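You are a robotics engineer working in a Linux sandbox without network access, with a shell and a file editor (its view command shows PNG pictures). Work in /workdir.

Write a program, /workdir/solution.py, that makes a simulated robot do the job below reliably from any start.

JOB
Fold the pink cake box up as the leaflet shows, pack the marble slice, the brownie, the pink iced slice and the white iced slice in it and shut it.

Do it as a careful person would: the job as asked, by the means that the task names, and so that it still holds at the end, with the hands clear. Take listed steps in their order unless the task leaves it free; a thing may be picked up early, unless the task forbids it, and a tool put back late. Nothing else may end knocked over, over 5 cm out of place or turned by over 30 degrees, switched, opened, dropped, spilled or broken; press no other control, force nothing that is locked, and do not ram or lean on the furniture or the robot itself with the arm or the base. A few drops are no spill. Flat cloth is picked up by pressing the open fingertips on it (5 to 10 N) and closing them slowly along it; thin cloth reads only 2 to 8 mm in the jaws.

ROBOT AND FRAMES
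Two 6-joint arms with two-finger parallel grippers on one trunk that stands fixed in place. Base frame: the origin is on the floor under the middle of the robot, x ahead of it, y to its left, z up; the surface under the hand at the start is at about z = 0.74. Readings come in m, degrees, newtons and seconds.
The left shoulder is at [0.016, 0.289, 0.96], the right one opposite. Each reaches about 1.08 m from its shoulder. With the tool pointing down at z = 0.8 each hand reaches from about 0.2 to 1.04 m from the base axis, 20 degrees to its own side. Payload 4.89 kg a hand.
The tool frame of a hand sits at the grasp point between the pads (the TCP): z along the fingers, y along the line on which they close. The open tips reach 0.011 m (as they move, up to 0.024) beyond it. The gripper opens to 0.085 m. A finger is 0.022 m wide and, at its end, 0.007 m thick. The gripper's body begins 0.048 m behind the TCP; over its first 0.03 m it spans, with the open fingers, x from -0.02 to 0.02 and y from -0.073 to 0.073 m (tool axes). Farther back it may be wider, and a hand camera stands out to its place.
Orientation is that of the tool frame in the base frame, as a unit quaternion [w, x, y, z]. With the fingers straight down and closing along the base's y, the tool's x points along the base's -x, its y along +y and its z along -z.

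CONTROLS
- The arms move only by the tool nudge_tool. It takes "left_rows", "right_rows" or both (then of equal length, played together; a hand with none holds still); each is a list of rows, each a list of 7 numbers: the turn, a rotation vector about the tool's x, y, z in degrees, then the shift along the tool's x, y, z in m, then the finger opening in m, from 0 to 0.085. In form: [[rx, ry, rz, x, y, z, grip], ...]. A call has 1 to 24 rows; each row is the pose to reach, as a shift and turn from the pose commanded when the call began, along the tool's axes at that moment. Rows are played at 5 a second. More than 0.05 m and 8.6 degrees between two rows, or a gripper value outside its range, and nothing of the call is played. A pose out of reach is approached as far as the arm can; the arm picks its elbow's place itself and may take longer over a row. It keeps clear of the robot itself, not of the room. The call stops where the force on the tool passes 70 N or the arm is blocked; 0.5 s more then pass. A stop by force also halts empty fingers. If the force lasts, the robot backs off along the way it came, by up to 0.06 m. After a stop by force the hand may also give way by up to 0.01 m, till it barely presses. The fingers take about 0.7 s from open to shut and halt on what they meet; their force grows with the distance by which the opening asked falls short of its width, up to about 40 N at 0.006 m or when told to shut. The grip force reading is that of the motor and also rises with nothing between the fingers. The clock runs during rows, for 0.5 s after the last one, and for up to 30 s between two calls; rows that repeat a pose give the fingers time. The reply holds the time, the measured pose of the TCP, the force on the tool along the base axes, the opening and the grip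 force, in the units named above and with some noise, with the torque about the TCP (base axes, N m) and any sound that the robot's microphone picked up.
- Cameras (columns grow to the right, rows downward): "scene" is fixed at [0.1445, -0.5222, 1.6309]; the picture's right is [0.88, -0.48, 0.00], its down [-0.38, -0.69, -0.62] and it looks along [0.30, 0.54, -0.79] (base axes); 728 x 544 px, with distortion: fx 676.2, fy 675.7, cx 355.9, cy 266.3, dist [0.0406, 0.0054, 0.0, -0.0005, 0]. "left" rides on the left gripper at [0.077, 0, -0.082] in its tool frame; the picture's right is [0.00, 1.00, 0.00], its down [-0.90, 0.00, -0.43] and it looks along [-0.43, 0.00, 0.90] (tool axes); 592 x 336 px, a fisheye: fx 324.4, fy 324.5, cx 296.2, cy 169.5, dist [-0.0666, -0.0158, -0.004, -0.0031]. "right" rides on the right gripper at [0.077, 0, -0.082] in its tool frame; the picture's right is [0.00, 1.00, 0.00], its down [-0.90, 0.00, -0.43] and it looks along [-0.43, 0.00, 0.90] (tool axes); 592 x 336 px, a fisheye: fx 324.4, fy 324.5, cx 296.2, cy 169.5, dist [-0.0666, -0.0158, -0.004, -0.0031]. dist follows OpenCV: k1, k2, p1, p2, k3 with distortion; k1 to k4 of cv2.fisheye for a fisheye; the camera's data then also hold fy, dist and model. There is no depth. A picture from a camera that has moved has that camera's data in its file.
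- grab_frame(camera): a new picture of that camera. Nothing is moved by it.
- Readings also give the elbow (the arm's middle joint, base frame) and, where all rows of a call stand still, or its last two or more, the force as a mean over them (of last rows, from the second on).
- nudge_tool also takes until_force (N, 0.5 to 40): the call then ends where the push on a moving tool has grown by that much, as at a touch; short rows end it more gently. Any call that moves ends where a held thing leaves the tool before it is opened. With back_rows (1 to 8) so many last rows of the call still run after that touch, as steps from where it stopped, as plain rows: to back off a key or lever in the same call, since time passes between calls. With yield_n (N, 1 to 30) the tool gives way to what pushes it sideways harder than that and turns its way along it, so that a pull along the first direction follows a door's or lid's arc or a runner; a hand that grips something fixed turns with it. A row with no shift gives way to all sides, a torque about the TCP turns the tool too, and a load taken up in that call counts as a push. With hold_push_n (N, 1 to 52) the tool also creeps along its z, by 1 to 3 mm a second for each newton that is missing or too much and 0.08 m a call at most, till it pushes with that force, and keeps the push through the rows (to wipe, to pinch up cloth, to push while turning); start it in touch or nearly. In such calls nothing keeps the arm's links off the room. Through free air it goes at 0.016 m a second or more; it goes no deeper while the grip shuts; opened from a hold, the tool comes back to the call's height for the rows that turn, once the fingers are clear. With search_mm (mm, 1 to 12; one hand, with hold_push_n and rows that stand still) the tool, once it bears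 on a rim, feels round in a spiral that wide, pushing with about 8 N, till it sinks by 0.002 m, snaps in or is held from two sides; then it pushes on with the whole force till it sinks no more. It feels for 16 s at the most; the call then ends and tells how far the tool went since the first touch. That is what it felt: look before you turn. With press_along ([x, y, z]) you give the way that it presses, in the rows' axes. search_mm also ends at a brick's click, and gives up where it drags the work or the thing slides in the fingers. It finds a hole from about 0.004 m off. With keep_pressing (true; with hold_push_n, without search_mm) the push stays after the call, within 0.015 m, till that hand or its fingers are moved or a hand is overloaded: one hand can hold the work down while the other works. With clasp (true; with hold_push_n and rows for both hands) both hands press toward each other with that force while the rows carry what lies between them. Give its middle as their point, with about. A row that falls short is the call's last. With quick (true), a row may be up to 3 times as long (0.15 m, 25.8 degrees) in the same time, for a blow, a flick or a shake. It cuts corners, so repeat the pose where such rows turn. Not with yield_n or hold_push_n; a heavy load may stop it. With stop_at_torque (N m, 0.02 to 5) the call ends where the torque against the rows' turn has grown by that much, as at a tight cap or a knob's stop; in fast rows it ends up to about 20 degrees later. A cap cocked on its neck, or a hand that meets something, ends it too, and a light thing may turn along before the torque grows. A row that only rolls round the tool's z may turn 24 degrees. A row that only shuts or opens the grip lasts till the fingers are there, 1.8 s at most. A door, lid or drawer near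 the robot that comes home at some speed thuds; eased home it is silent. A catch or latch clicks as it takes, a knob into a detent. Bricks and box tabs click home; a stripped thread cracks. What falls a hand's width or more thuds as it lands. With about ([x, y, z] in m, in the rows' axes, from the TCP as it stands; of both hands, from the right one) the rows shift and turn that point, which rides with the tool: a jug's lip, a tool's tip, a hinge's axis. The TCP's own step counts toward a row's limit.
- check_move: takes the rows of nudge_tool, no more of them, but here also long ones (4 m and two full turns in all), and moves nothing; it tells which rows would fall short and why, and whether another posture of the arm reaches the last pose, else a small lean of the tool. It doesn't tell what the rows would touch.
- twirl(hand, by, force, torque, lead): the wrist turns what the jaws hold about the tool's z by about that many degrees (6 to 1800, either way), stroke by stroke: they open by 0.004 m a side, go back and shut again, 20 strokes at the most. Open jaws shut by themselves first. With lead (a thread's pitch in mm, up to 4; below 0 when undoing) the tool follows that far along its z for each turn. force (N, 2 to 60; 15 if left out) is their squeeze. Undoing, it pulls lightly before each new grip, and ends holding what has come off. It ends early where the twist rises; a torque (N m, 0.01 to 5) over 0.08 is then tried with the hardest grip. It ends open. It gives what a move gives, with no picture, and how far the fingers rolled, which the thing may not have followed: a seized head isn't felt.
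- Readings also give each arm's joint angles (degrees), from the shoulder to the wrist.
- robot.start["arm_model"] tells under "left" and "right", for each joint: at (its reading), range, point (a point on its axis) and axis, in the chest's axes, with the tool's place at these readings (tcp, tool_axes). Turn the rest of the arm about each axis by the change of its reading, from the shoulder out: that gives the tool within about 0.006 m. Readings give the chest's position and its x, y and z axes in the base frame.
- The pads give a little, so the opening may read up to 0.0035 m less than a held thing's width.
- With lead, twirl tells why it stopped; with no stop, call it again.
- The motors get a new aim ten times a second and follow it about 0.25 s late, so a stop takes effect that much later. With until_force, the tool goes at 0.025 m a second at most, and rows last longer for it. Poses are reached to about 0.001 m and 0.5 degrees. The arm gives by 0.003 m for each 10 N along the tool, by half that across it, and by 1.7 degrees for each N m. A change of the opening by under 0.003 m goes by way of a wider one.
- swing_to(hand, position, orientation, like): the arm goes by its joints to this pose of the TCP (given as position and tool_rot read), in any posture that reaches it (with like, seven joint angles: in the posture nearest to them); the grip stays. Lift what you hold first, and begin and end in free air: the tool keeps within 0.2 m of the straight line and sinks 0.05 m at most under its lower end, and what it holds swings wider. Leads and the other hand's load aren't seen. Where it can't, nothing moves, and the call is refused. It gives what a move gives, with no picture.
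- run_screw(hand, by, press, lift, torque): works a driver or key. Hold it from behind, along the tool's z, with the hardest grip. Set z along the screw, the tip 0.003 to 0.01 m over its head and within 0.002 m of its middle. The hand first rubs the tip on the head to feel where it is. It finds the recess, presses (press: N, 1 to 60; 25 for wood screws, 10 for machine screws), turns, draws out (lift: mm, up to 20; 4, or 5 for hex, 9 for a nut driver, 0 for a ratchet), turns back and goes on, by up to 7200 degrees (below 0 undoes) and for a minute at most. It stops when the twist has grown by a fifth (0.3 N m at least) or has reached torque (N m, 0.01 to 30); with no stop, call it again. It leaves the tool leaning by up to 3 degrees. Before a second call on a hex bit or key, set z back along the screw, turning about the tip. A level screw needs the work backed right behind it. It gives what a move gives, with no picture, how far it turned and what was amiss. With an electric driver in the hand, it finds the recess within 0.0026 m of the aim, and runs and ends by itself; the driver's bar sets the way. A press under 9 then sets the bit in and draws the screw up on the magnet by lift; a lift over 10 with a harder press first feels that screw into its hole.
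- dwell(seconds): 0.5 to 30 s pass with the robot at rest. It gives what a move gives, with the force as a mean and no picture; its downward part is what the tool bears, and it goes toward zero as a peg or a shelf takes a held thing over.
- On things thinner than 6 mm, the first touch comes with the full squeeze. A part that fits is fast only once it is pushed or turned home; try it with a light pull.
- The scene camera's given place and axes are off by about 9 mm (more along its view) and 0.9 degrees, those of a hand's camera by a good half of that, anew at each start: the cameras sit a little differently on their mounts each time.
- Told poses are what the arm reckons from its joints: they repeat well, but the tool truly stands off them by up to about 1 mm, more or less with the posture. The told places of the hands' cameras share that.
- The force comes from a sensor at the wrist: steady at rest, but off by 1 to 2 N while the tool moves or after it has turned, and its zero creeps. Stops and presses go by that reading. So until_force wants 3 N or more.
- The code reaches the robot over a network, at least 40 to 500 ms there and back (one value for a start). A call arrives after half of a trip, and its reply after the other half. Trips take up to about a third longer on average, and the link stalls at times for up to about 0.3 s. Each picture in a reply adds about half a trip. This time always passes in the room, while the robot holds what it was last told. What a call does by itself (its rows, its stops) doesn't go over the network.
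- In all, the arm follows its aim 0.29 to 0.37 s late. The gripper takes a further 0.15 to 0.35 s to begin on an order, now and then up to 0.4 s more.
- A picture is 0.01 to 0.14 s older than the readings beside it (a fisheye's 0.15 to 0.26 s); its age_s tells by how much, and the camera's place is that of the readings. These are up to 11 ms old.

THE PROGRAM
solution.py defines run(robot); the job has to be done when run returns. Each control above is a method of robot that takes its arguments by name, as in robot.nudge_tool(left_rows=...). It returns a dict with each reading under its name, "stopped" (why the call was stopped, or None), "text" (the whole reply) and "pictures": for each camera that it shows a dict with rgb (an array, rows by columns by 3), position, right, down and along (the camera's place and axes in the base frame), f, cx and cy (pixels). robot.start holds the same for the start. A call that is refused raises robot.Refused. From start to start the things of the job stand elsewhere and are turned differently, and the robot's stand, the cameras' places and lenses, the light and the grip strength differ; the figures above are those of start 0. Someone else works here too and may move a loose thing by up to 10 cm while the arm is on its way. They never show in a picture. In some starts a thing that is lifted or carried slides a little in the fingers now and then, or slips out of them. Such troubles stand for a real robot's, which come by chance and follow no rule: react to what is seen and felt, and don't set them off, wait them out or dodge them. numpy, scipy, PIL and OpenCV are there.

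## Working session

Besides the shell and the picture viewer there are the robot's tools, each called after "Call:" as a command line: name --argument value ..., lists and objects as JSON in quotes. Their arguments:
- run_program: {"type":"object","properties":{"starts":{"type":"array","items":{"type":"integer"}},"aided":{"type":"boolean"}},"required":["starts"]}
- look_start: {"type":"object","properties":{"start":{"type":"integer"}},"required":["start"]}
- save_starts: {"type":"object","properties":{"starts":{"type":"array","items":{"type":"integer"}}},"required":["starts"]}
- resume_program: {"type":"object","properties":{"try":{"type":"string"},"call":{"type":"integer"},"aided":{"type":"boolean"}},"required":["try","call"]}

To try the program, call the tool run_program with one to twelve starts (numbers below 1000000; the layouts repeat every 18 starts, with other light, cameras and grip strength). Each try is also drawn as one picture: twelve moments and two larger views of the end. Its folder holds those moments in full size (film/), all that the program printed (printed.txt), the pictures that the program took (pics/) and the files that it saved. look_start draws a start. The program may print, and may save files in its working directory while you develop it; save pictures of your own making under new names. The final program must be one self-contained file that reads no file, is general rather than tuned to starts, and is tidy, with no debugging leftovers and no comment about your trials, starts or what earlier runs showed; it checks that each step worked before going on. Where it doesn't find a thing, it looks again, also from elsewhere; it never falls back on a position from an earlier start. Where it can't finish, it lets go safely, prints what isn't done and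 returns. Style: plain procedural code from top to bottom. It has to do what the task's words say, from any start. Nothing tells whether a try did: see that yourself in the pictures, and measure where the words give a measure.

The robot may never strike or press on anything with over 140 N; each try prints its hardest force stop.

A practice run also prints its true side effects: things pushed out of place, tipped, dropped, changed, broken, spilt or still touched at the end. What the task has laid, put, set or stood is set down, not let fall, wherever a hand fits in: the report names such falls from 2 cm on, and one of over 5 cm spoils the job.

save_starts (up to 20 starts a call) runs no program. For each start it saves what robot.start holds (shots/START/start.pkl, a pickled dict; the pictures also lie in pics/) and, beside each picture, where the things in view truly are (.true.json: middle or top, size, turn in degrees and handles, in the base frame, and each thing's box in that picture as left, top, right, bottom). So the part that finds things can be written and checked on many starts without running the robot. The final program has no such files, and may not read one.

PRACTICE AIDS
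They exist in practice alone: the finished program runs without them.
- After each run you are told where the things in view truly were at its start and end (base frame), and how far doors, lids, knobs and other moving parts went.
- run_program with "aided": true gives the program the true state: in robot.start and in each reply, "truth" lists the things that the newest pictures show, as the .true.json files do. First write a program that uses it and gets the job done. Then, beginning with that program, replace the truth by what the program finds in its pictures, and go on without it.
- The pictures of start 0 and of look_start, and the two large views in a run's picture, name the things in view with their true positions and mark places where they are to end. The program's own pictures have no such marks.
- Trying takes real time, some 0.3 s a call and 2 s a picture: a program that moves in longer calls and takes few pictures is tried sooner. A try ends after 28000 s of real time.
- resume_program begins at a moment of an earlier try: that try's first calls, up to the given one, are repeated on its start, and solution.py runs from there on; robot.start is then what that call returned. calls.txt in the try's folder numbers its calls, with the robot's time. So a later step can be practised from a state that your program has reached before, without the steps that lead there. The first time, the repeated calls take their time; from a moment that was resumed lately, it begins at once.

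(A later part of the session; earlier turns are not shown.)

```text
truly, at the start (base frame, m): pink cake box middle [0.349, 0.169, 0.741], turned -83.0 degrees; marble slice middle [0.363, -0.08, 0.755], turned -110.0 degrees; pink cake box inside top [0.351, 0.17, 0.742], turned -83.0 degrees; brownie middle [0.334, -0.159, 0.755], turned -110.0 degrees; pink iced slice middle [0.428, -0.194, 0.755], turned -110.0 degrees; white iced slice middle [0.457, -0.115, 0.755], turned -110.0 degrees; pink cake box lid flap middle [0.608, 0.201, 0.741], turned to -0.0 degrees (shut 90.0, open 0.0); pink cake box lid middle [0.526, 0.191, 0.741], turned to -0.0 degrees (shut 90.0, open 0.0); pink cake box left lid wing middle [0.515, 0.303, 0.741], turned to 0.0 degrees (shut 90.0, open 0.0); pink cake box back wall middle [0.44, 0.18, 0.741], turned to -0.0 degrees (shut 90.0, open 0.0); pink cake box right lid wing middle [0.543, 0.08, 0.741], turned to 0.0 degrees (shut 90.0, open 0.0); pink cake box left back ear middle [0.424, 0.301, 0.741], turned to 0.0 degrees (shut 90.0, open 0.0); box leaflet middle [0.86, 0.248, 0.873], turned -86.0 degrees; pink cake box right back ear middle [0.454, 0.06, 0.741], turned to 0.0 degrees (shut 90.0, open 0.0); cake finger tray middle [0.396, -0.137, 0.745], turned -110.0 degrees; pink cake box left side middle [0.335, 0.291, 0.741], turned to -0.0 degrees (shut 90.0, open 0.0)
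truly, at the end (base frame, m): pink cake box right lid wing middle [0.429, 0.096, 0.774], turned to 93.3 degrees (shut 90.0, open 0.0); pink cake box left lid wing middle [0.432, 0.278, 0.774], turned to 94.2 degrees (shut 90.0, open 0.0); pink cake box lid middle [0.434, 0.187, 0.793], turned to 92.1 degrees (shut 90.0, open 0.0); pink cake box right side middle [0.427, 0.091, 0.767], turned to 89.4 degrees (shut 90.0, open 0.0); pink cake box left side middle [0.43, 0.284, 0.767], turned to 89.4 degrees (shut 90.0, open 0.0); pink cake box back wall middle [0.494, 0.186, 0.767], turned to 87.7 degrees (shut 90.0, open 0.0); pink cake box wall top middle [0.366, 0.188, 0.793], turned to 85.8 degrees (shut 90.0, open 0.0); pink cake box lid flap middle [0.372, 0.188, 0.771], turned to 87.7 degrees (shut 90.0, open 0.0); pink cake box inner wall middle [0.369, 0.188, 0.768], turned to 93.4 degrees (shut 90.0, open 0.0); pink cake box front wall middle [0.363, 0.188, 0.767], turned to 89.5 degrees (shut 90.0, open 0.0); cake finger tray middle [0.396, -0.137, 0.745], turned -110.0 degrees; box leaflet middle [0.86, 0.248, 0.873], turned -86.0 degrees
truly, parts that move: pink cake box lid flap turns from 90 (shut) to 0 (open) degrees: -0 at the start, -0.1 to 125.2 on the way, 87.7 at the end; pink cake box lid turns from 90 (shut) to 0 (open) degrees: -0 at the start, -0.9 to 92.4 on the way, 92.1 at the end; pink cake box left lid wing turns from 90 (shut) to 0 (open) degrees: 0 at the start, 0 to 161.6 on the way, 94.2 at the end; pink cake box back wall turns from 90 (shut) to 0 (open) degrees: -0 at the start, -2.4 to 87.7 on the way, 87.7 at the end; pink cake box right lid wing turns from 90 (shut) to 0 (open) degrees: 0 at the start, 0 to 160 on the way, 93.3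 at the end; pink cake box left back ear turns from 90 (shut) to 0 (open) degrees: 0 at the start, -9.6 to 154.7 on the way, 89.5 at the end; pink cake box right back ear turns from 90 (shut) to 0 (open) degrees: 0 at the start, -8.4 to 157.2 on the way, 89.5 at the end; pink cake box left side turns from 90 (shut) to 0 (open) degrees: -0 at the start, -0 to 142.4 on the way, 89.4 at the end

start 78: the program ran to its end; ended at 555 s after 312 calls; force stops 0; side effects: none; picture: runs/091_start78/film.png
truly, at the start (base frame, m): pink cake box middle [0.376, 0.255, 0.741], turned -106.0 degrees; marble slice middle [0.445, -0.188, 0.755], turned 120.0 degrees; pink cake box inside top [0.378, 0.254, 0.742], turned -106.0 degrees; brownie middle [0.403, -0.116, 0.755], turned 120.0 degrees; pink iced slice middle [0.316, -0.166, 0.755], turned 120.0 degrees; white iced slice middle [0.359, -0.239, 0.755], turned 120.0 degrees; pink cake box lid middle [0.547, 0.205, 0.741], turned to 0.0 degrees (shut 90.0, open 0.0); pink cake box left lid wing middle [0.581, 0.312, 0.741], turned to 0.0 degrees (shut 90.0, open 0.0); pink cake box back wall middle [0.464, 0.23, 0.741], turned to -0.0 degrees (shut 90.0, open 0.0); pink cake box lid flap middle [0.627, 0.183, 0.741], turned to -0.0 degrees (shut 90.0, open 0.0); pink cake box left back ear middle [0.497, 0.347, 0.741], turned to 0.0 degrees (shut 90.0, open 0.0); pink cake box right lid wing middle [0.519, 0.097, 0.741], turned to 0.0 degrees (shut 90.0, open 0.0); pink cake box right back ear middle [0.429, 0.113, 0.741], turned to 0.0 degrees (shut 90.0, open 0.0); pink cake box left side middle [0.41, 0.372, 0.741], turned to -0.0 degrees (shut 90.0, open 0.0); box leaflet middle [0.852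, 0.284, 0.873], turned -87.0 degrees; cake finger tray middle [0.381, -0.177, 0.745], turned 120.0 degrees
truly, at the end (base frame, m): pink cake box right lid wing middle [0.418, 0.077, 0.773], turned to 94.0 degrees (shut 90.0, open 0.0); pink cake box left lid wing middle [0.433, 0.258, 0.773], turned to 93.7 degrees (shut 90.0, open 0.0); pink cake box lid middle [0.429, 0.167, 0.793], turned to 92.5 degrees (shut 90.0, open 0.0); pink cake box right side middle [0.415, 0.072, 0.767], turned to 89.4 degrees (shut 90.0, open 0.0); pink cake box left side middle [0.431, 0.264, 0.767], turned to 89.4 degrees (shut 90.0, open 0.0); pink cake box back wall middle [0.489, 0.162, 0.767], turned to 87.7 degrees (shut 90.0, open 0.0); pink cake box wall top middle [0.361, 0.173, 0.793], turned to 85.8 degrees (shut 90.0, open 0.0); pink cake box lid flap middle [0.367, 0.172, 0.77], turned to 87.3 degrees (shut 90.0, open 0.0); pink cake box inner wall middle [0.364, 0.172, 0.768], turned to 93.4 degrees (shut 90.0, open 0.0); pink cake box front wall middle [0.359, 0.173, 0.767], turned to 89.5 degrees (shut 90.0, open 0.0); cake finger tray middle [0.381, -0.177, 0.745], turned 120.0 degrees; box leaflet middle [0.852, 0.284, 0.873], turned -87.0 degrees
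truly, parts that move: pink cake box lid turns from 90 (shut) to 0 (open) degrees: 0 at the start, -1.3 to 93.1 on the way, 92.5 at the end; pink cake box left lid wing turns from 90 (shut) to 0 (open) degrees: 0 at the start, 0 to 160.9 on the way, 93.7 at the end; pink cake box back wall turns from 90 (shut) to 0 (open) degrees: -0 at the start, -2.4 to 87.7 on the way, 87.7 at the end; pink cake box lid flap turns from 90 (shut) to 0 (open) degrees: -0 at the start, -0.2 to 125.3 on the way, 87.3 at the end; pink cake box left back ear turns from 90 (shut) to 0 (open) degrees: 0 at the start, -9.3 to 156.3 on the way, 89.5 at the end; pink cake box right lid wing turns from 90 (shut) to 0 (open) degrees: 0 at the start, 0 to 161.4 on the way, 94 at the end; pink cake box right back ear turns from 90 (shut) to 0 (open) degrees: 0 at the start, -6.7 to 156.6 on the way, 89.5 at the end; pink cake box left side turns from 90 (shut) to 0 (open) degrees: -0 at the start, -0 to 142.3 on the way, 89.4 at the end

start 79: the program ran to its end; ended at 628 s after 329 calls; force stops 0; side effects: none; picture: runs/091_start79/film.png
truly, at the start (base frame, m): pink cake box middle [0.508, 0.181, 0.741], turned -91.0 degrees; marble slice middle [0.457, -0.132, 0.755], turned -170.0 degrees; pink cake box inside top [0.509, 0.181, 0.742], turned -91.0 degrees; brownie middle [0.375, -0.147, 0.755], turned -170.0 degrees; pink iced slice middle [0.393, -0.246, 0.755], turned -170.0 degrees; white iced slice middle [0.475, -0.23, 0.755], turned -170.0 degrees; pink cake box right back ear middle [0.596, 0.058, 0.741], turned to 0.0 degrees (shut 90.0, open 0.0); pink cake box back wall middle [0.599, 0.18, 0.741], turned to -0.0 degrees (shut 90.0, open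 0.0); pink cake box right side middle [0.506, 0.059, 0.741], turned to -0.0 degrees (shut 90.0, open 0.0); pink cake box right lid wing middle [0.688, 0.067, 0.741], turned to 0.0 degrees (shut 90.0, open 0.0); pink cake box lid middle [0.686, 0.179, 0.741], turned to 0.0 degrees (shut 90.0, open 0.0); pink cake box right front ear middle [0.415, 0.061, 0.741], turned to -0.0 degrees (shut 90.0, open 0.0); pink cake box front wall middle [0.417, 0.183, 0.741], turned to -0.0 degrees (shut 90.0, open 0.0); pink cake box lid flap middle [0.769, 0.178, 0.741], turned to -0.0 degrees (shut 90.0, open 0.0); pink cake box left back ear middle [0.6, 0.302, 0.741], turned to 0.0 degrees (shut 90.0, open 0.0); pink cake box wall top middle [0.389, 0.183, 0.741], turned to -0.0 degrees (shut 90.0, open 0.0)
truly, at the end (base frame, m): pink cake box middle [0.42, 0.14, 0.741], turned -91.0 degrees; pink cake box right lid wing middle [0.421, 0.049, 0.773], turned to 93.1 degrees (shut 90.0, open 0.0); pink cake box lid middle [0.425, 0.14, 0.793], turned to 92.7 degrees (shut 90.0, open 0.0); pink cake box left lid wing middle [0.423, 0.231, 0.773], turned to 93.6 degrees (shut 90.0, open 0.0); pink cake box right side middle [0.419, 0.044, 0.767], turned to 89.5 degrees (shut 90.0, open 0.0); pink cake box left side middle [0.421, 0.236, 0.767], turned to 89.6 degrees (shut 90.0, open 0.0); pink cake box back wall middle [0.485, 0.14, 0.767], turned to 87.7 degrees (shut 90.0, open 0.0); pink cake box wall top middle [0.357, 0.141, 0.793], turned to 82.5 degrees (shut 90.0, open 0.0); pink cake box lid flap middle [0.363, 0.141, 0.77], turned to 87.2 degrees (shut 90.0, open 0.0); pink cake box inner wall middle [0.36, 0.141, 0.768], turned to 96.7 degrees (shut 90.0, open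 0.0); pink cake box front wall middle [0.355, 0.141, 0.767], turned to 89.5 degrees (shut 90.0, open 0.0); cake finger tray middle [0.425, -0.19, 0.745], turned -170.0 degrees
truly, parts that move: pink cake box right back ear turns from 90 (shut) to 0 (open) degrees: 0 at the start, -8.8 to 158.2 on the way, 89.5 at the end; pink cake box back wall turns from 90 (shut) to 0 (open) degrees: -0 at the start, -2.1 to 87.7 on the way, 87.7 at the end; pink cake box right side turns from 90 (shut) to 0 (open) degrees: -0 at the start, -0 to 142 on the way, 89.5 at the end; pink cake box right lid wing turns from 90 (shut) to 0 (open) degrees: 0 at the start, 0 to 159.9 on the way, 93.1 at the end; pink cake box lid turns from 90 (shut) to 0 (open) degrees: 0 at the start, -0.7 to 93 on the way, 92.7 at the end; pink cake box right front ear turns from 90 (shut) to 0 (open) degrees: -0 at the start, -8.8 to 147.2 on the way, 89.6 at the end; pink cake box front wall turns from 90 (shut) to 0 (open) degrees: -0 at the start, -0.1 to 90.5 on the way, 89.5 at the end; pink cake box lid flap turns from 90 (shut) to 0 (open) degrees: -0 at the start, -0.1 to 124.5 on the way, 87.2 at the end

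start 80: the program ran to its end; ended at 695 s after 306 calls; force stops 0; side effects: none; picture: runs/091_start80/film.png
truly, at the start (base frame, m): pink cake box middle [0.362, 0.046, 0.741], turned -112.0 degrees; marble slice middle [0.393, -0.334, 0.756], turned 13.0 degrees; pink cake box inside top [0.363, 0.046, 0.742], turned -112.0 degrees; brownie middle [0.475, -0.316, 0.756], turned 13.0 degrees; pink iced slice middle [0.453, -0.218, 0.757], turned 13.0 degrees; white iced slice middle [0.371, -0.237, 0.757], turned 13.0 degrees; cake finger tray middle [0.423, -0.276, 0.746], turned 13.0 degrees; pink cake box left lid wing middle [0.571, 0.083, 0.741], turned to 0.0 degrees (shut 90.0, open 0.0); pink cake box lid middle [0.527, -0.02, 0.741], turned to 0.0 degrees (shut 90.0, open 0.0); pink cake box lid flap middle [0.604, -0.051, 0.741], turned to 0.0 degrees (shut 90.0, open 0.0); pink cake box back wall middle [0.446, 0.012, 0.741], turned to -0.0 degrees (shut 90.0, open 0.0); pink cake box left back ear middle [0.49, 0.126, 0.741], turned to 0.0 degrees (shut 90.0, open 0.0); pink cake box right lid wing middle [0.488, -0.125, 0.741], turned to -0.2 degrees (shut 90.0, open 0.0); pink cake box right back ear middle [0.4, -0.1, 0.741], turned to 0.0 degrees (shut 90.0, open 0.0); pink cake box left side middle [0.407, 0.159, 0.741], turned to 0.0 degrees (shut 90.0, open 0.0); box leaflet middle [0.867, 0.113, 0.873], turned -91.0 degrees
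truly, at the end (base frame, m): pink cake box right lid wing middle [0.434, 0.041, 0.774], turned to 93.4 degrees (shut 90.0, open 0.0); pink cake box left lid wing middle [0.449, 0.223, 0.774], turned to 95.3 degrees (shut 90.0, open 0.0); pink cake box lid middle [0.445, 0.132, 0.793], turned to 92.1 degrees (shut 90.0, open 0.0); pink cake box right side middle [0.431, 0.036, 0.767], turned to 89.4 degrees (shut 90.0, open 0.0); pink cake box left side middle [0.447, 0.228, 0.767], turned to 89.4 degrees (shut 90.0, open 0.0); pink cake box back wall middle [0.505, 0.127, 0.767], turned to 87.7 degrees (shut 90.0, open 0.0); pink cake box wall top middle [0.377, 0.138, 0.793], turned to 86.0 degrees (shut 90.0, open 0.0); pink cake box lid flap middle [0.383, 0.137, 0.771], turned to 87.7 degrees (shut 90.0, open 0.0); pink cake box inner wall middle [0.38, 0.137, 0.768], turned to 93.2 degrees (shut 90.0, open 0.0); pink cake box front wall middle [0.375, 0.138, 0.767], turned to 89.5 degrees (shut 90.0, open 0.0); cake finger tray middle [0.423, -0.276, 0.745], turned 13.0 degrees; box leaflet middle [0.867, 0.113, 0.873], turned -91.0 degrees
truly, parts that move: pink cake box left lid wing turns from 90 (shut) to 0 (open) degrees: 0 at the start, -0.1 to 162.7 on the way, 95.3 at the end; pink cake box lid turns from 90 (shut) to 0 (open) degrees: 0 at the start, -0.9 to 92.4 on the way, 92.1 at the end; pink cake box lid flap turns from 90 (shut) to 0 (open) degrees: 0 at the start, -0.2 to 125.4 on the way, 87.7 at the end; pink cake box back wall turns from 90 (shut) to 0 (open) degrees: -0 at the start, -2.4 to 90.5 on the way, 87.7 at the end; pink cake box left back ear turns from 90 (shut) to 0 (open) degrees: 0 at the start, -8.9 to 156.6 on the way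, 89.5 at the end; pink cake box right lid wing turns from 90 (shut) to 0 (open) degrees: -0.2 at the start, -0.2 to 159.7 on the way, 93.4 at the end; pink cake box right back ear turns from 90 (shut) to 0 (open) degrees: 0 at the start, -6 to 155.2 on the way, 89.5 at the end; pink cake box left side turns from 90 (shut) to 0 (open) degrees: 0 at the start, 0 to 142.1 on the way, 89.4 at the end

start 81: the program ran to its end; ended at 617 s after 329 calls; force stops 0; side effects: none; picture: runs/091_start81/film.png
truly, at the start (base frame, m): pink cake box middle [0.443, 0.207, 0.741], turned -77.0 degrees; marble slice middle [0.559, -0.074, 0.755], turned 154.0 degrees; pink cake box inside top [0.444, 0.207, 0.742], turned -77.0 degrees; brownie middle [0.483, -0.037, 0.755], turned 154.0 degrees; pink iced slice middle [0.439, -0.127, 0.755], turned 154.0 degrees; white iced slice middle [0.515, -0.164, 0.755], turned 154.0 degrees; pink cake box lid middle [0.616, 0.248, 0.741], turned to -0.0 degrees (shut 90.0, open 0.0); pink cake box back wall middle [0.531, 0.228, 0.741], turned to -0.0 degrees (shut 90.0, open 0.0); pink cake box right lid wing middle [0.645, 0.14, 0.741], turned to 0.0 degrees (shut 90.0, open 0.0); pink cake box lid flap middle [0.696, 0.267, 0.741], turned to -0.0 degrees (shut 90.0, open 0.0); pink cake box right back ear middle [0.558, 0.109, 0.741], turned to 0.0 degrees (shut 90.0, open 0.0); pink cake box left lid wing middle [0.593, 0.358, 0.741], turned to 0.0 degrees (shut 90.0, open 0.0); pink cake box left back ear middle [0.502, 0.346, 0.741], turned to 0.0 degrees (shut 90.0, open 0.0); pink cake box right side middle [0.471, 0.088, 0.741], turned to -0.0 degrees (shut 90.0, open 0.0); pink cake box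 left side middle [0.415, 0.326, 0.741], turned to -0.0 degrees (shut 90.0, open 0.0); pink cake box front wall middle [0.354, 0.186, 0.741], turned to -0.0 degrees (shut 90.0, open 0.0)
truly, at the end (base frame, m): pink cake box right lid wing middle [0.42, 0.139, 0.774], turned to 94.9 degrees (shut 90.0, open 0.0); pink cake box left lid wing middle [0.426, 0.321, 0.774], turned to 92.6 degrees (shut 90.0, open 0.0); pink cake box lid middle [0.427, 0.23, 0.794], turned to 91.7 degrees (shut 90.0, open 0.0); pink cake box right side middle [0.418, 0.134, 0.767], turned to 89.4 degrees (shut 90.0, open 0.0); pink cake box left side middle [0.424, 0.326, 0.767], turned to 89.4 degrees (shut 90.0, open 0.0); pink cake box wall top middle [0.359, 0.232, 0.793], turned to 84.5 degrees (shut 90.0, open 0.0); pink cake box back wall middle [0.487, 0.228, 0.767], turned to 87.7 degrees (shut 90.0, open 0.0); pink cake box lid flap middle [0.365, 0.232, 0.772], turned to 88.1 degrees (shut 90.0, open 0.0); pink cake box inner wall middle [0.362, 0.232, 0.768], turned to 94.7 degrees (shut 90.0, open 0.0); pink cake box front wall middle [0.356, 0.232, 0.767], turned to 89.5 degrees (shut 90.0, open 0.0); cake finger tray middle [0.499, -0.101, 0.745], turned 154.0 degrees
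truly, parts that move: pink cake box lid turns from 90 (shut) to 0 (open) degrees: -0 at the start, -0.8 to 92.4 on the way, 91.7 at the end; pink cake box back wall turns from 90 (shut) to 0 (open) degrees: -0 at the start, -2.4 to 87.7 on the way, 87.7 at the end; pink cake box right lid wing turns from 90 (shut) to 0 (open) degrees: 0 at the start, 0 to 162.7 on the way, 94.9 at the end; pink cake box lid flap turns from 90 (shut) to 0 (open) degrees: -0 at the start, -0.2 to 125.1 on the way, 88.1 at the end; pink cake box right back ear turns from 90 (shut) to 0 (open) degrees: 0 at the start, -8.1 to 156.5 on the way, 89.5 at the end; pink cake box left lid wing turns from 90 (shut) to 0 (open) degrees: 0 at the start, 0 to 160 on the way, 92.6 at the end; pink cake box left back ear turns from 90 (shut) to 0 (open) degrees: 0 at the start, -10.3 to 156.4 on the way, 89.5 at the end; pink cake box right side turns from 90 (shut) to 0 (open) degrees: -0 at the start, -0 to 141.6 on the way, 89.4 at the end

start 82: the program ran to its end; ended at 649 s after 331 calls; force stops 0; side effects: none; picture: runs/091_start82/film.png
truly, at the start (base frame, m): pink cake box middle [0.462, 0.216, 0.741], turned -75.0 degrees; marble slice middle [0.491, -0.175, 0.755], turned 20.0 degrees; pink cake box inside top [0.463, 0.216, 0.742], turned -75.0 degrees; brownie middle [0.57, -0.147, 0.755], turned 20.0 degrees; pink iced slice middle [0.537, -0.053, 0.755], turned 20.0 degrees; white iced slice middle [0.458, -0.081, 0.755], turned 20.0 degrees; pink cake box lid middle [0.633, 0.263, 0.741], turned to -0.0 degrees (shut 90.0, open 0.0); pink cake box left lid wing middle [0.607, 0.372, 0.741], turned to 0.0 degrees (shut 90.0, open 0.0); pink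 cake box lid flap middle [0.713, 0.285, 0.741], turned to -0.0 degrees (shut 90.0, open 0.0); pink cake box back wall middle [0.55, 0.24, 0.741], turned to -0.0 degrees (shut 90.0, open 0.0); pink cake box left back ear middle [0.516, 0.357, 0.741], turned to 0.0 degrees (shut 90.0, open 0.0); pink cake box right lid wing middle [0.667, 0.156, 0.741], turned to 0.0 degrees (shut 90.0, open 0.0); pink cake box right back ear middle [0.581, 0.122, 0.741], turned to 0.0 degrees (shut 90.0, open 0.0); pink cake box left side middle [0.43, 0.333, 0.741], turned to 0.0 degrees (shut 90.0, open 0.0); pink cake box right side middle [0.495, 0.098, 0.741], turned to -0.0 degrees (shut 90.0, open 0.0); cake finger tray middle [0.514, -0.114, 0.745], turned 20.0 degrees
truly, at the end (base frame, m): pink cake box right lid wing middle [0.419, 0.122, 0.774], turned to 92.8 degrees (shut 90.0, open 0.0); pink cake box left lid wing middle [0.419, 0.304, 0.774], turned to 94.1 degrees (shut 90.0, open 0.0); pink cake box lid middle [0.423, 0.213, 0.793], turned to 92.0 degrees (shut 90.0, open 0.0); pink cake box left back ear middle [0.48, 0.282, 0.767], turned to 89.5 degrees (shut 90.0, open 0.0); pink cake box right side middle [0.417, 0.117, 0.767], turned to 89.4 degrees (shut 90.0, open 0.0); pink cake box left side middle [0.417, 0.31, 0.767], turned to 89.4 degrees (shut 90.0, open 0.0); pink cake box wall top middle [0.354, 0.214, 0.793], turned to 84.2 degrees (shut 90.0, open 0.0); pink cake box back wall middle [0.483, 0.213, 0.767], turned to 87.7 degrees (shut 90.0, open 0.0); pink cake box lid flap middle [0.361, 0.214, 0.772], turned to 87.8 degrees (shut 90.0, open 0.0); pink cake box inner wall middle [0.357, 0.214, 0.768], turned to 95.0 degrees (shut 90.0, open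 0.0); pink cake box front wall middle [0.352, 0.214, 0.767], turned to 89.5 degrees (shut 90.0, open 0.0); cake finger tray middle [0.514, -0.114, 0.745], turned 20.0 degrees
truly, parts that move: pink cake box lid turns from 90 (shut) to 0 (open) degrees: -0 at the start, -0.9 to 92.4 on the way, 92 at the end; pink cake box left lid wing turns from 90 (shut) to 0 (open) degrees: 0 at the start, 0 to 161.2 on the way, 94.1 at the end; pink cake box lid flap turns from 90 (shut) to 0 (open) degrees: -0 at the start, -0.1 to 124 on the way, 87.8 at the end; pink cake box back wall turns from 90 (shut) to 0 (open) degrees: -0 at the start, -2.4 to 87.7 on the way, 87.7 at the end; pink cake box left back ear turns from 90 (shut) to 0 (open) degrees: 0 at the start, -10.2 to 155.9 on the way, 89.5 at the end; pink cake box right lid wing turns from 90 (shut) to 0 (open) degrees: 0 at the start, 0 to 159 on the way, 92.8 at the end; pink cake box right back ear turns from 90 (shut) to 0 (open) degrees: 0 at the start, -9.6 to 159 on the way, 89.5 at the end; pink cake box left side turns from 90 (shut) to 0 (open) degrees: 0 at the start, 0 to 142.7 on the way, 89.4 at the end
```

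```bash
cd /workdir/dev; for r in ../runs/091_start*; do echo $r $(wc -c < $r/printed.txt); cat $r/printed.txt; done; cat endpics.py; python3 endpics.py 091_start71 091_start72 091_start73 091_start74 091_start75 091_start76; cp ../w/end.png ../w/end_a.png; python3 endpics.py 091_start77 091_start78 091_start79 091_start80 091_start81 091_start82; cp ../w/end.png ../w/end_b.png
```

```text
../runs/091_start71 0
../runs/091_start72 0
../runs/091_start73 0
../runs/091_start74 0
../runs/091_start75 0
../runs/091_start76 0
../runs/091_start77 0
../runs/091_start78 0
../runs/091_start79 0
../runs/091_start80 0
../runs/091_start81 0
../runs/091_start82 0
"""endpics.py RUN...: for each run, the left camera's last view of the open box, and both last views."""
import sys,glob,os,numpy as np,cv2
rows=[]
for run in sys.argv[1:]:
    F=sorted(glob.glob(f'/workdir/runs/{run}/pics/*.png'),key=lambda f:int(os.path.basename(f).split('_')[0]))
    N=[int(os.path.basename(f).split('_')[0]) for f in F]
    pairs=[i for i in range(1,len(F)) if N[i]==N[i-1]+1 and 'left' in F[i-1] and 'right' in F[i]]
    a,b=pairs[-2],pairs[-1]
    ims=[cv2.imread(F[a-1])[20:290,60:460],cv2.imread(F[b-1])[20:290,60:460],cv2.resize(cv2.imread(sorted(glob.glob(f'/workdir/runs/{run}/film/*.png'))[-1]),(432,270))]
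    cv2.putText(ims[0],run,(5,18),0,0.6,(0,255,255),2); rows.append(np.hstack(ims))
cv2.imwrite('/workdir/w/end.png',np.vstack(rows))
```

View /workdir/w/end_a.png

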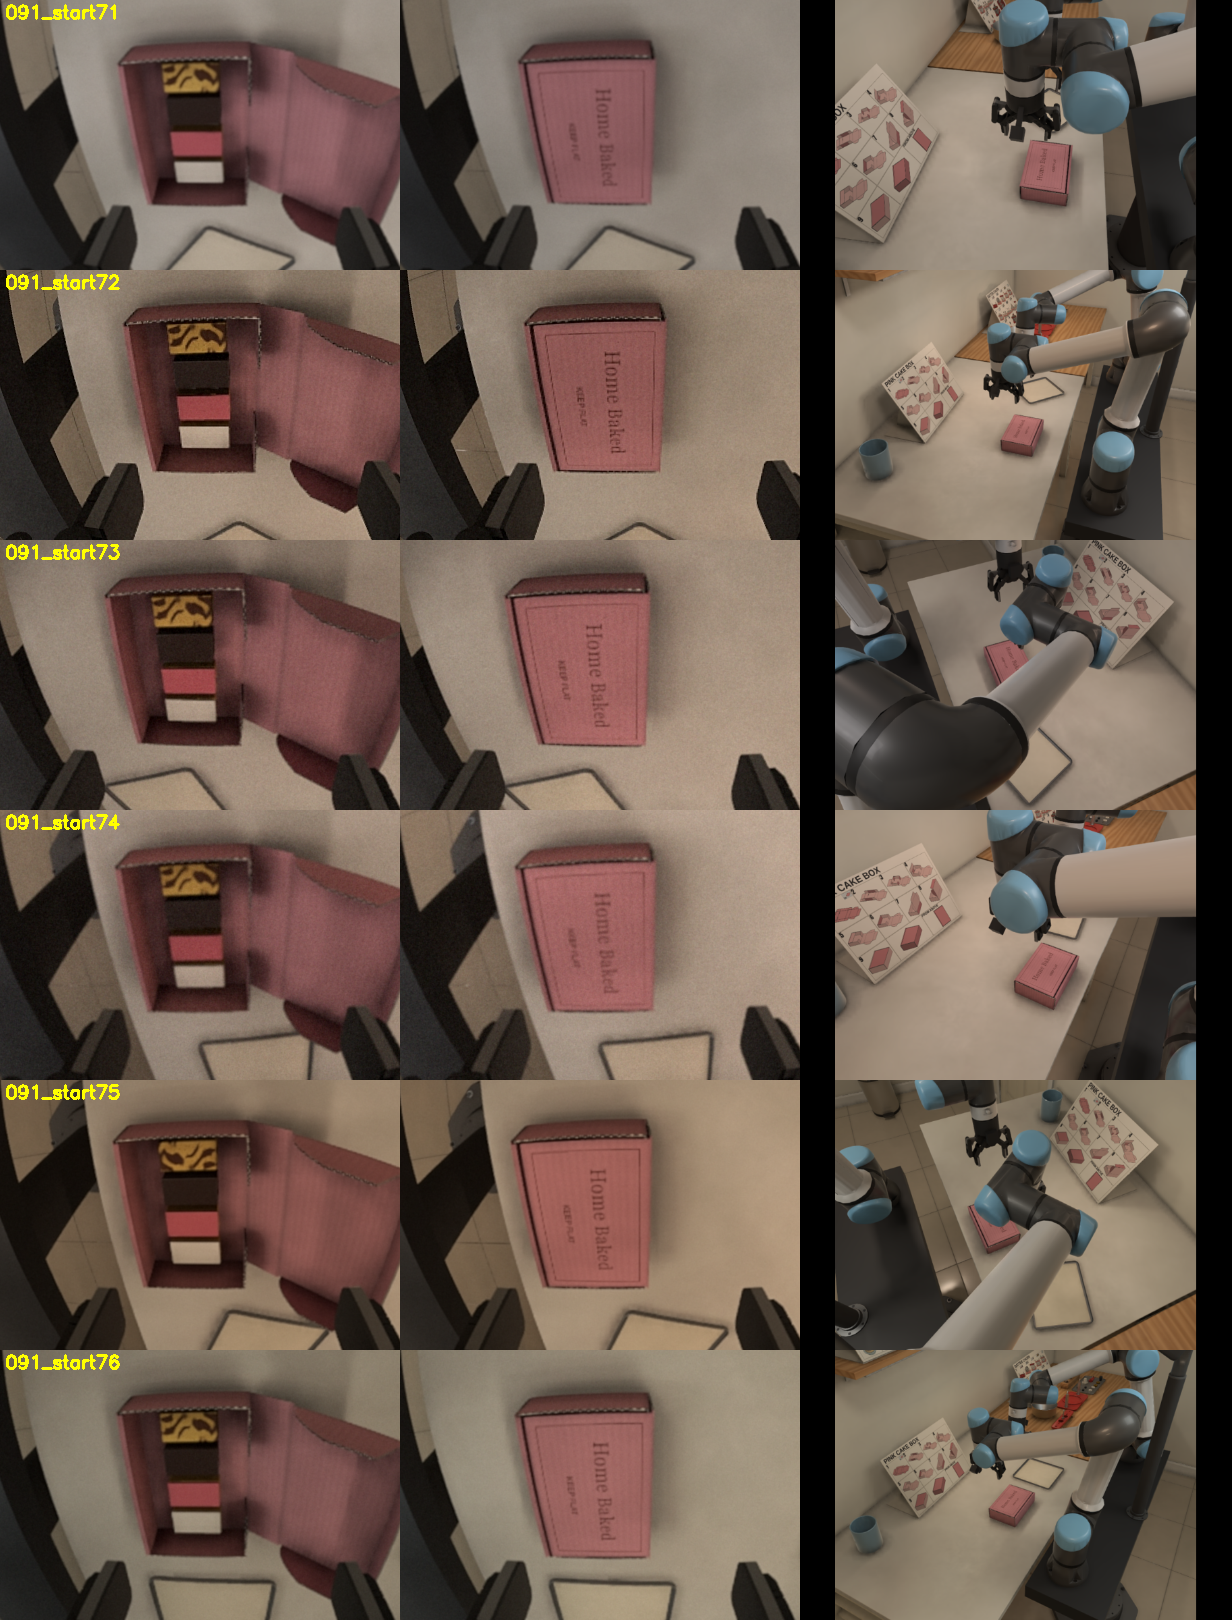

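View /workdir/w/end_b.png

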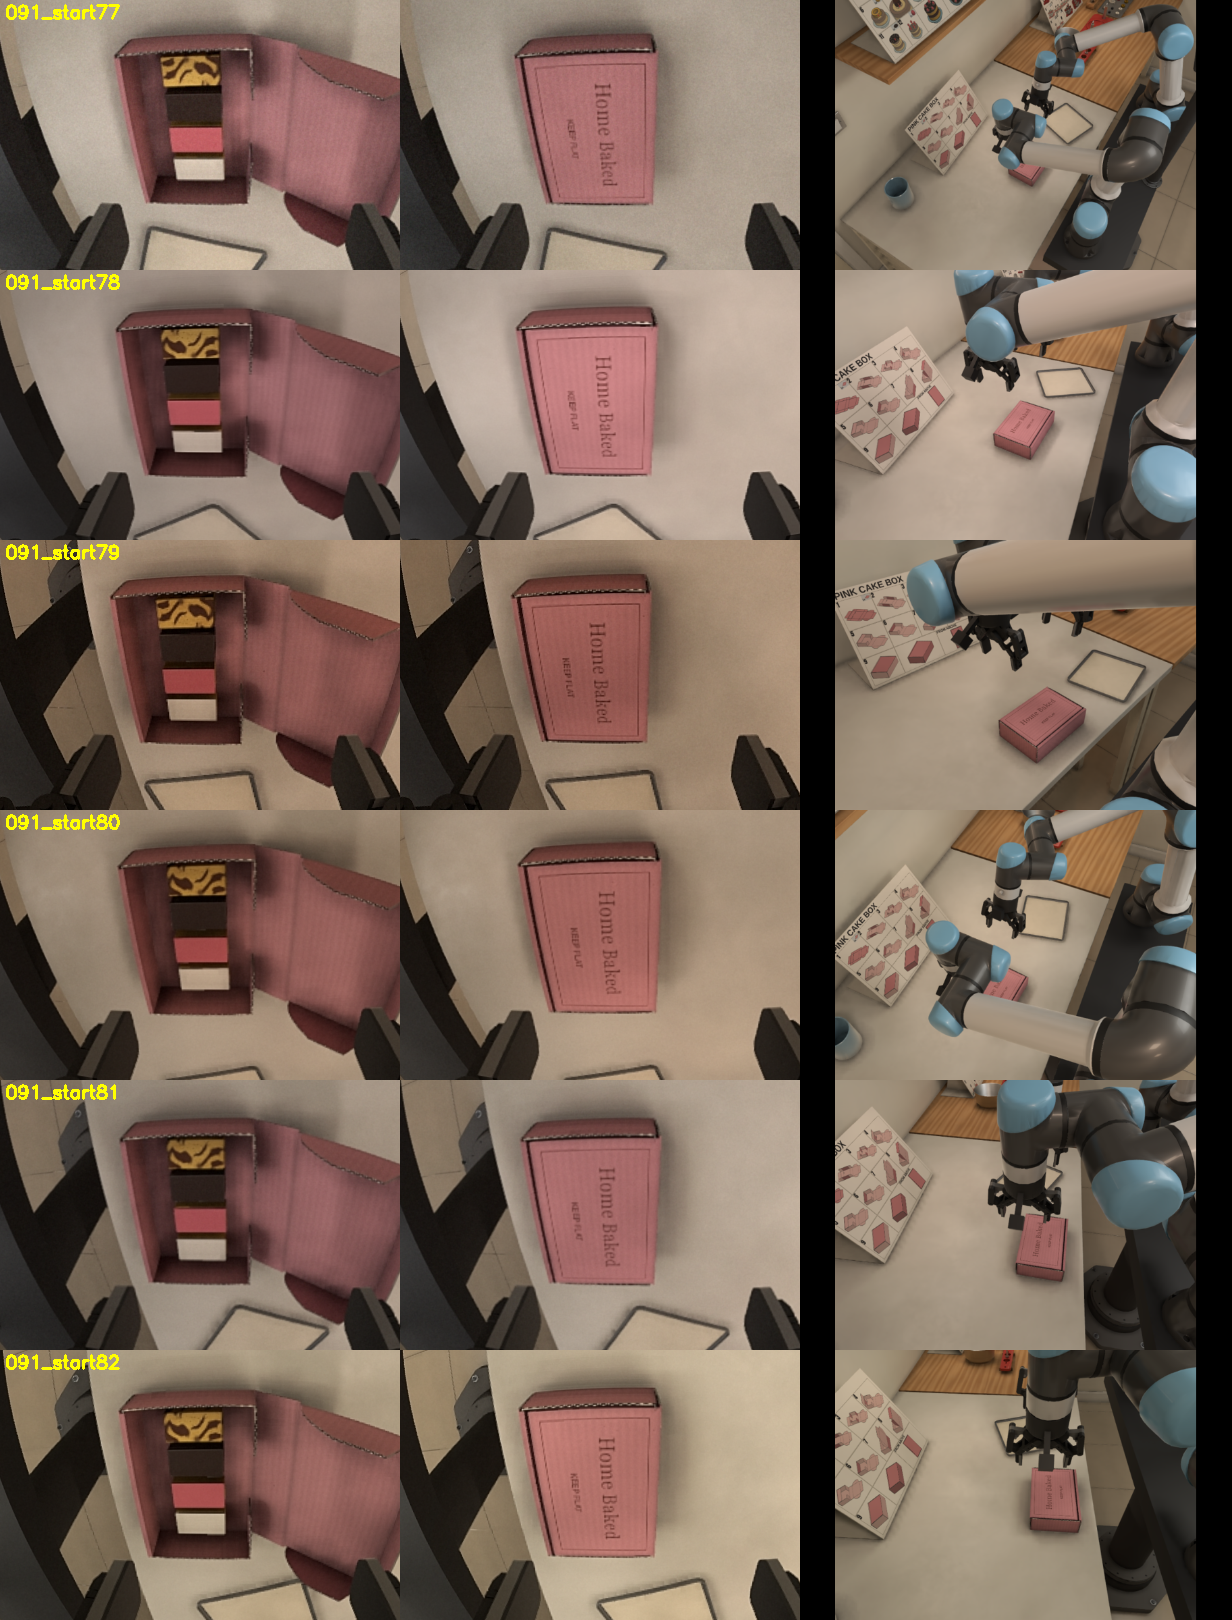

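```bash
cd /workdir/runs; ls 091_start71; head -5 091_start71/calls.txt | cut -c1-300; for r in 091_start*; do echo $r $(grep -ci "thud" $r/calls.txt) $(grep -ci "left the tool" $r/calls.txt) $(grep -ci "click" $r/calls.txt); done
```

```text
calls.txt
film
film.png
pics
printed.txt
solution.py
1 3.1 s nudge_tool
2 4.3 s dwell
3 4.5 s grab_frame
4 5.0 s grab_frame
5 7.7 s nudge_tool
091_start71 0 0 0
091_start72 0 0 0
091_start73 0 0 0
091_start74 0 0 0
091_start75 0 0 0
091_start76 0 0 0
091_start77 0 0 0
091_start78 0 0 0
091_start79 0 0 0
091_start80 0 0 0
091_start81 0 0 0
091_start82 0 0 0
```

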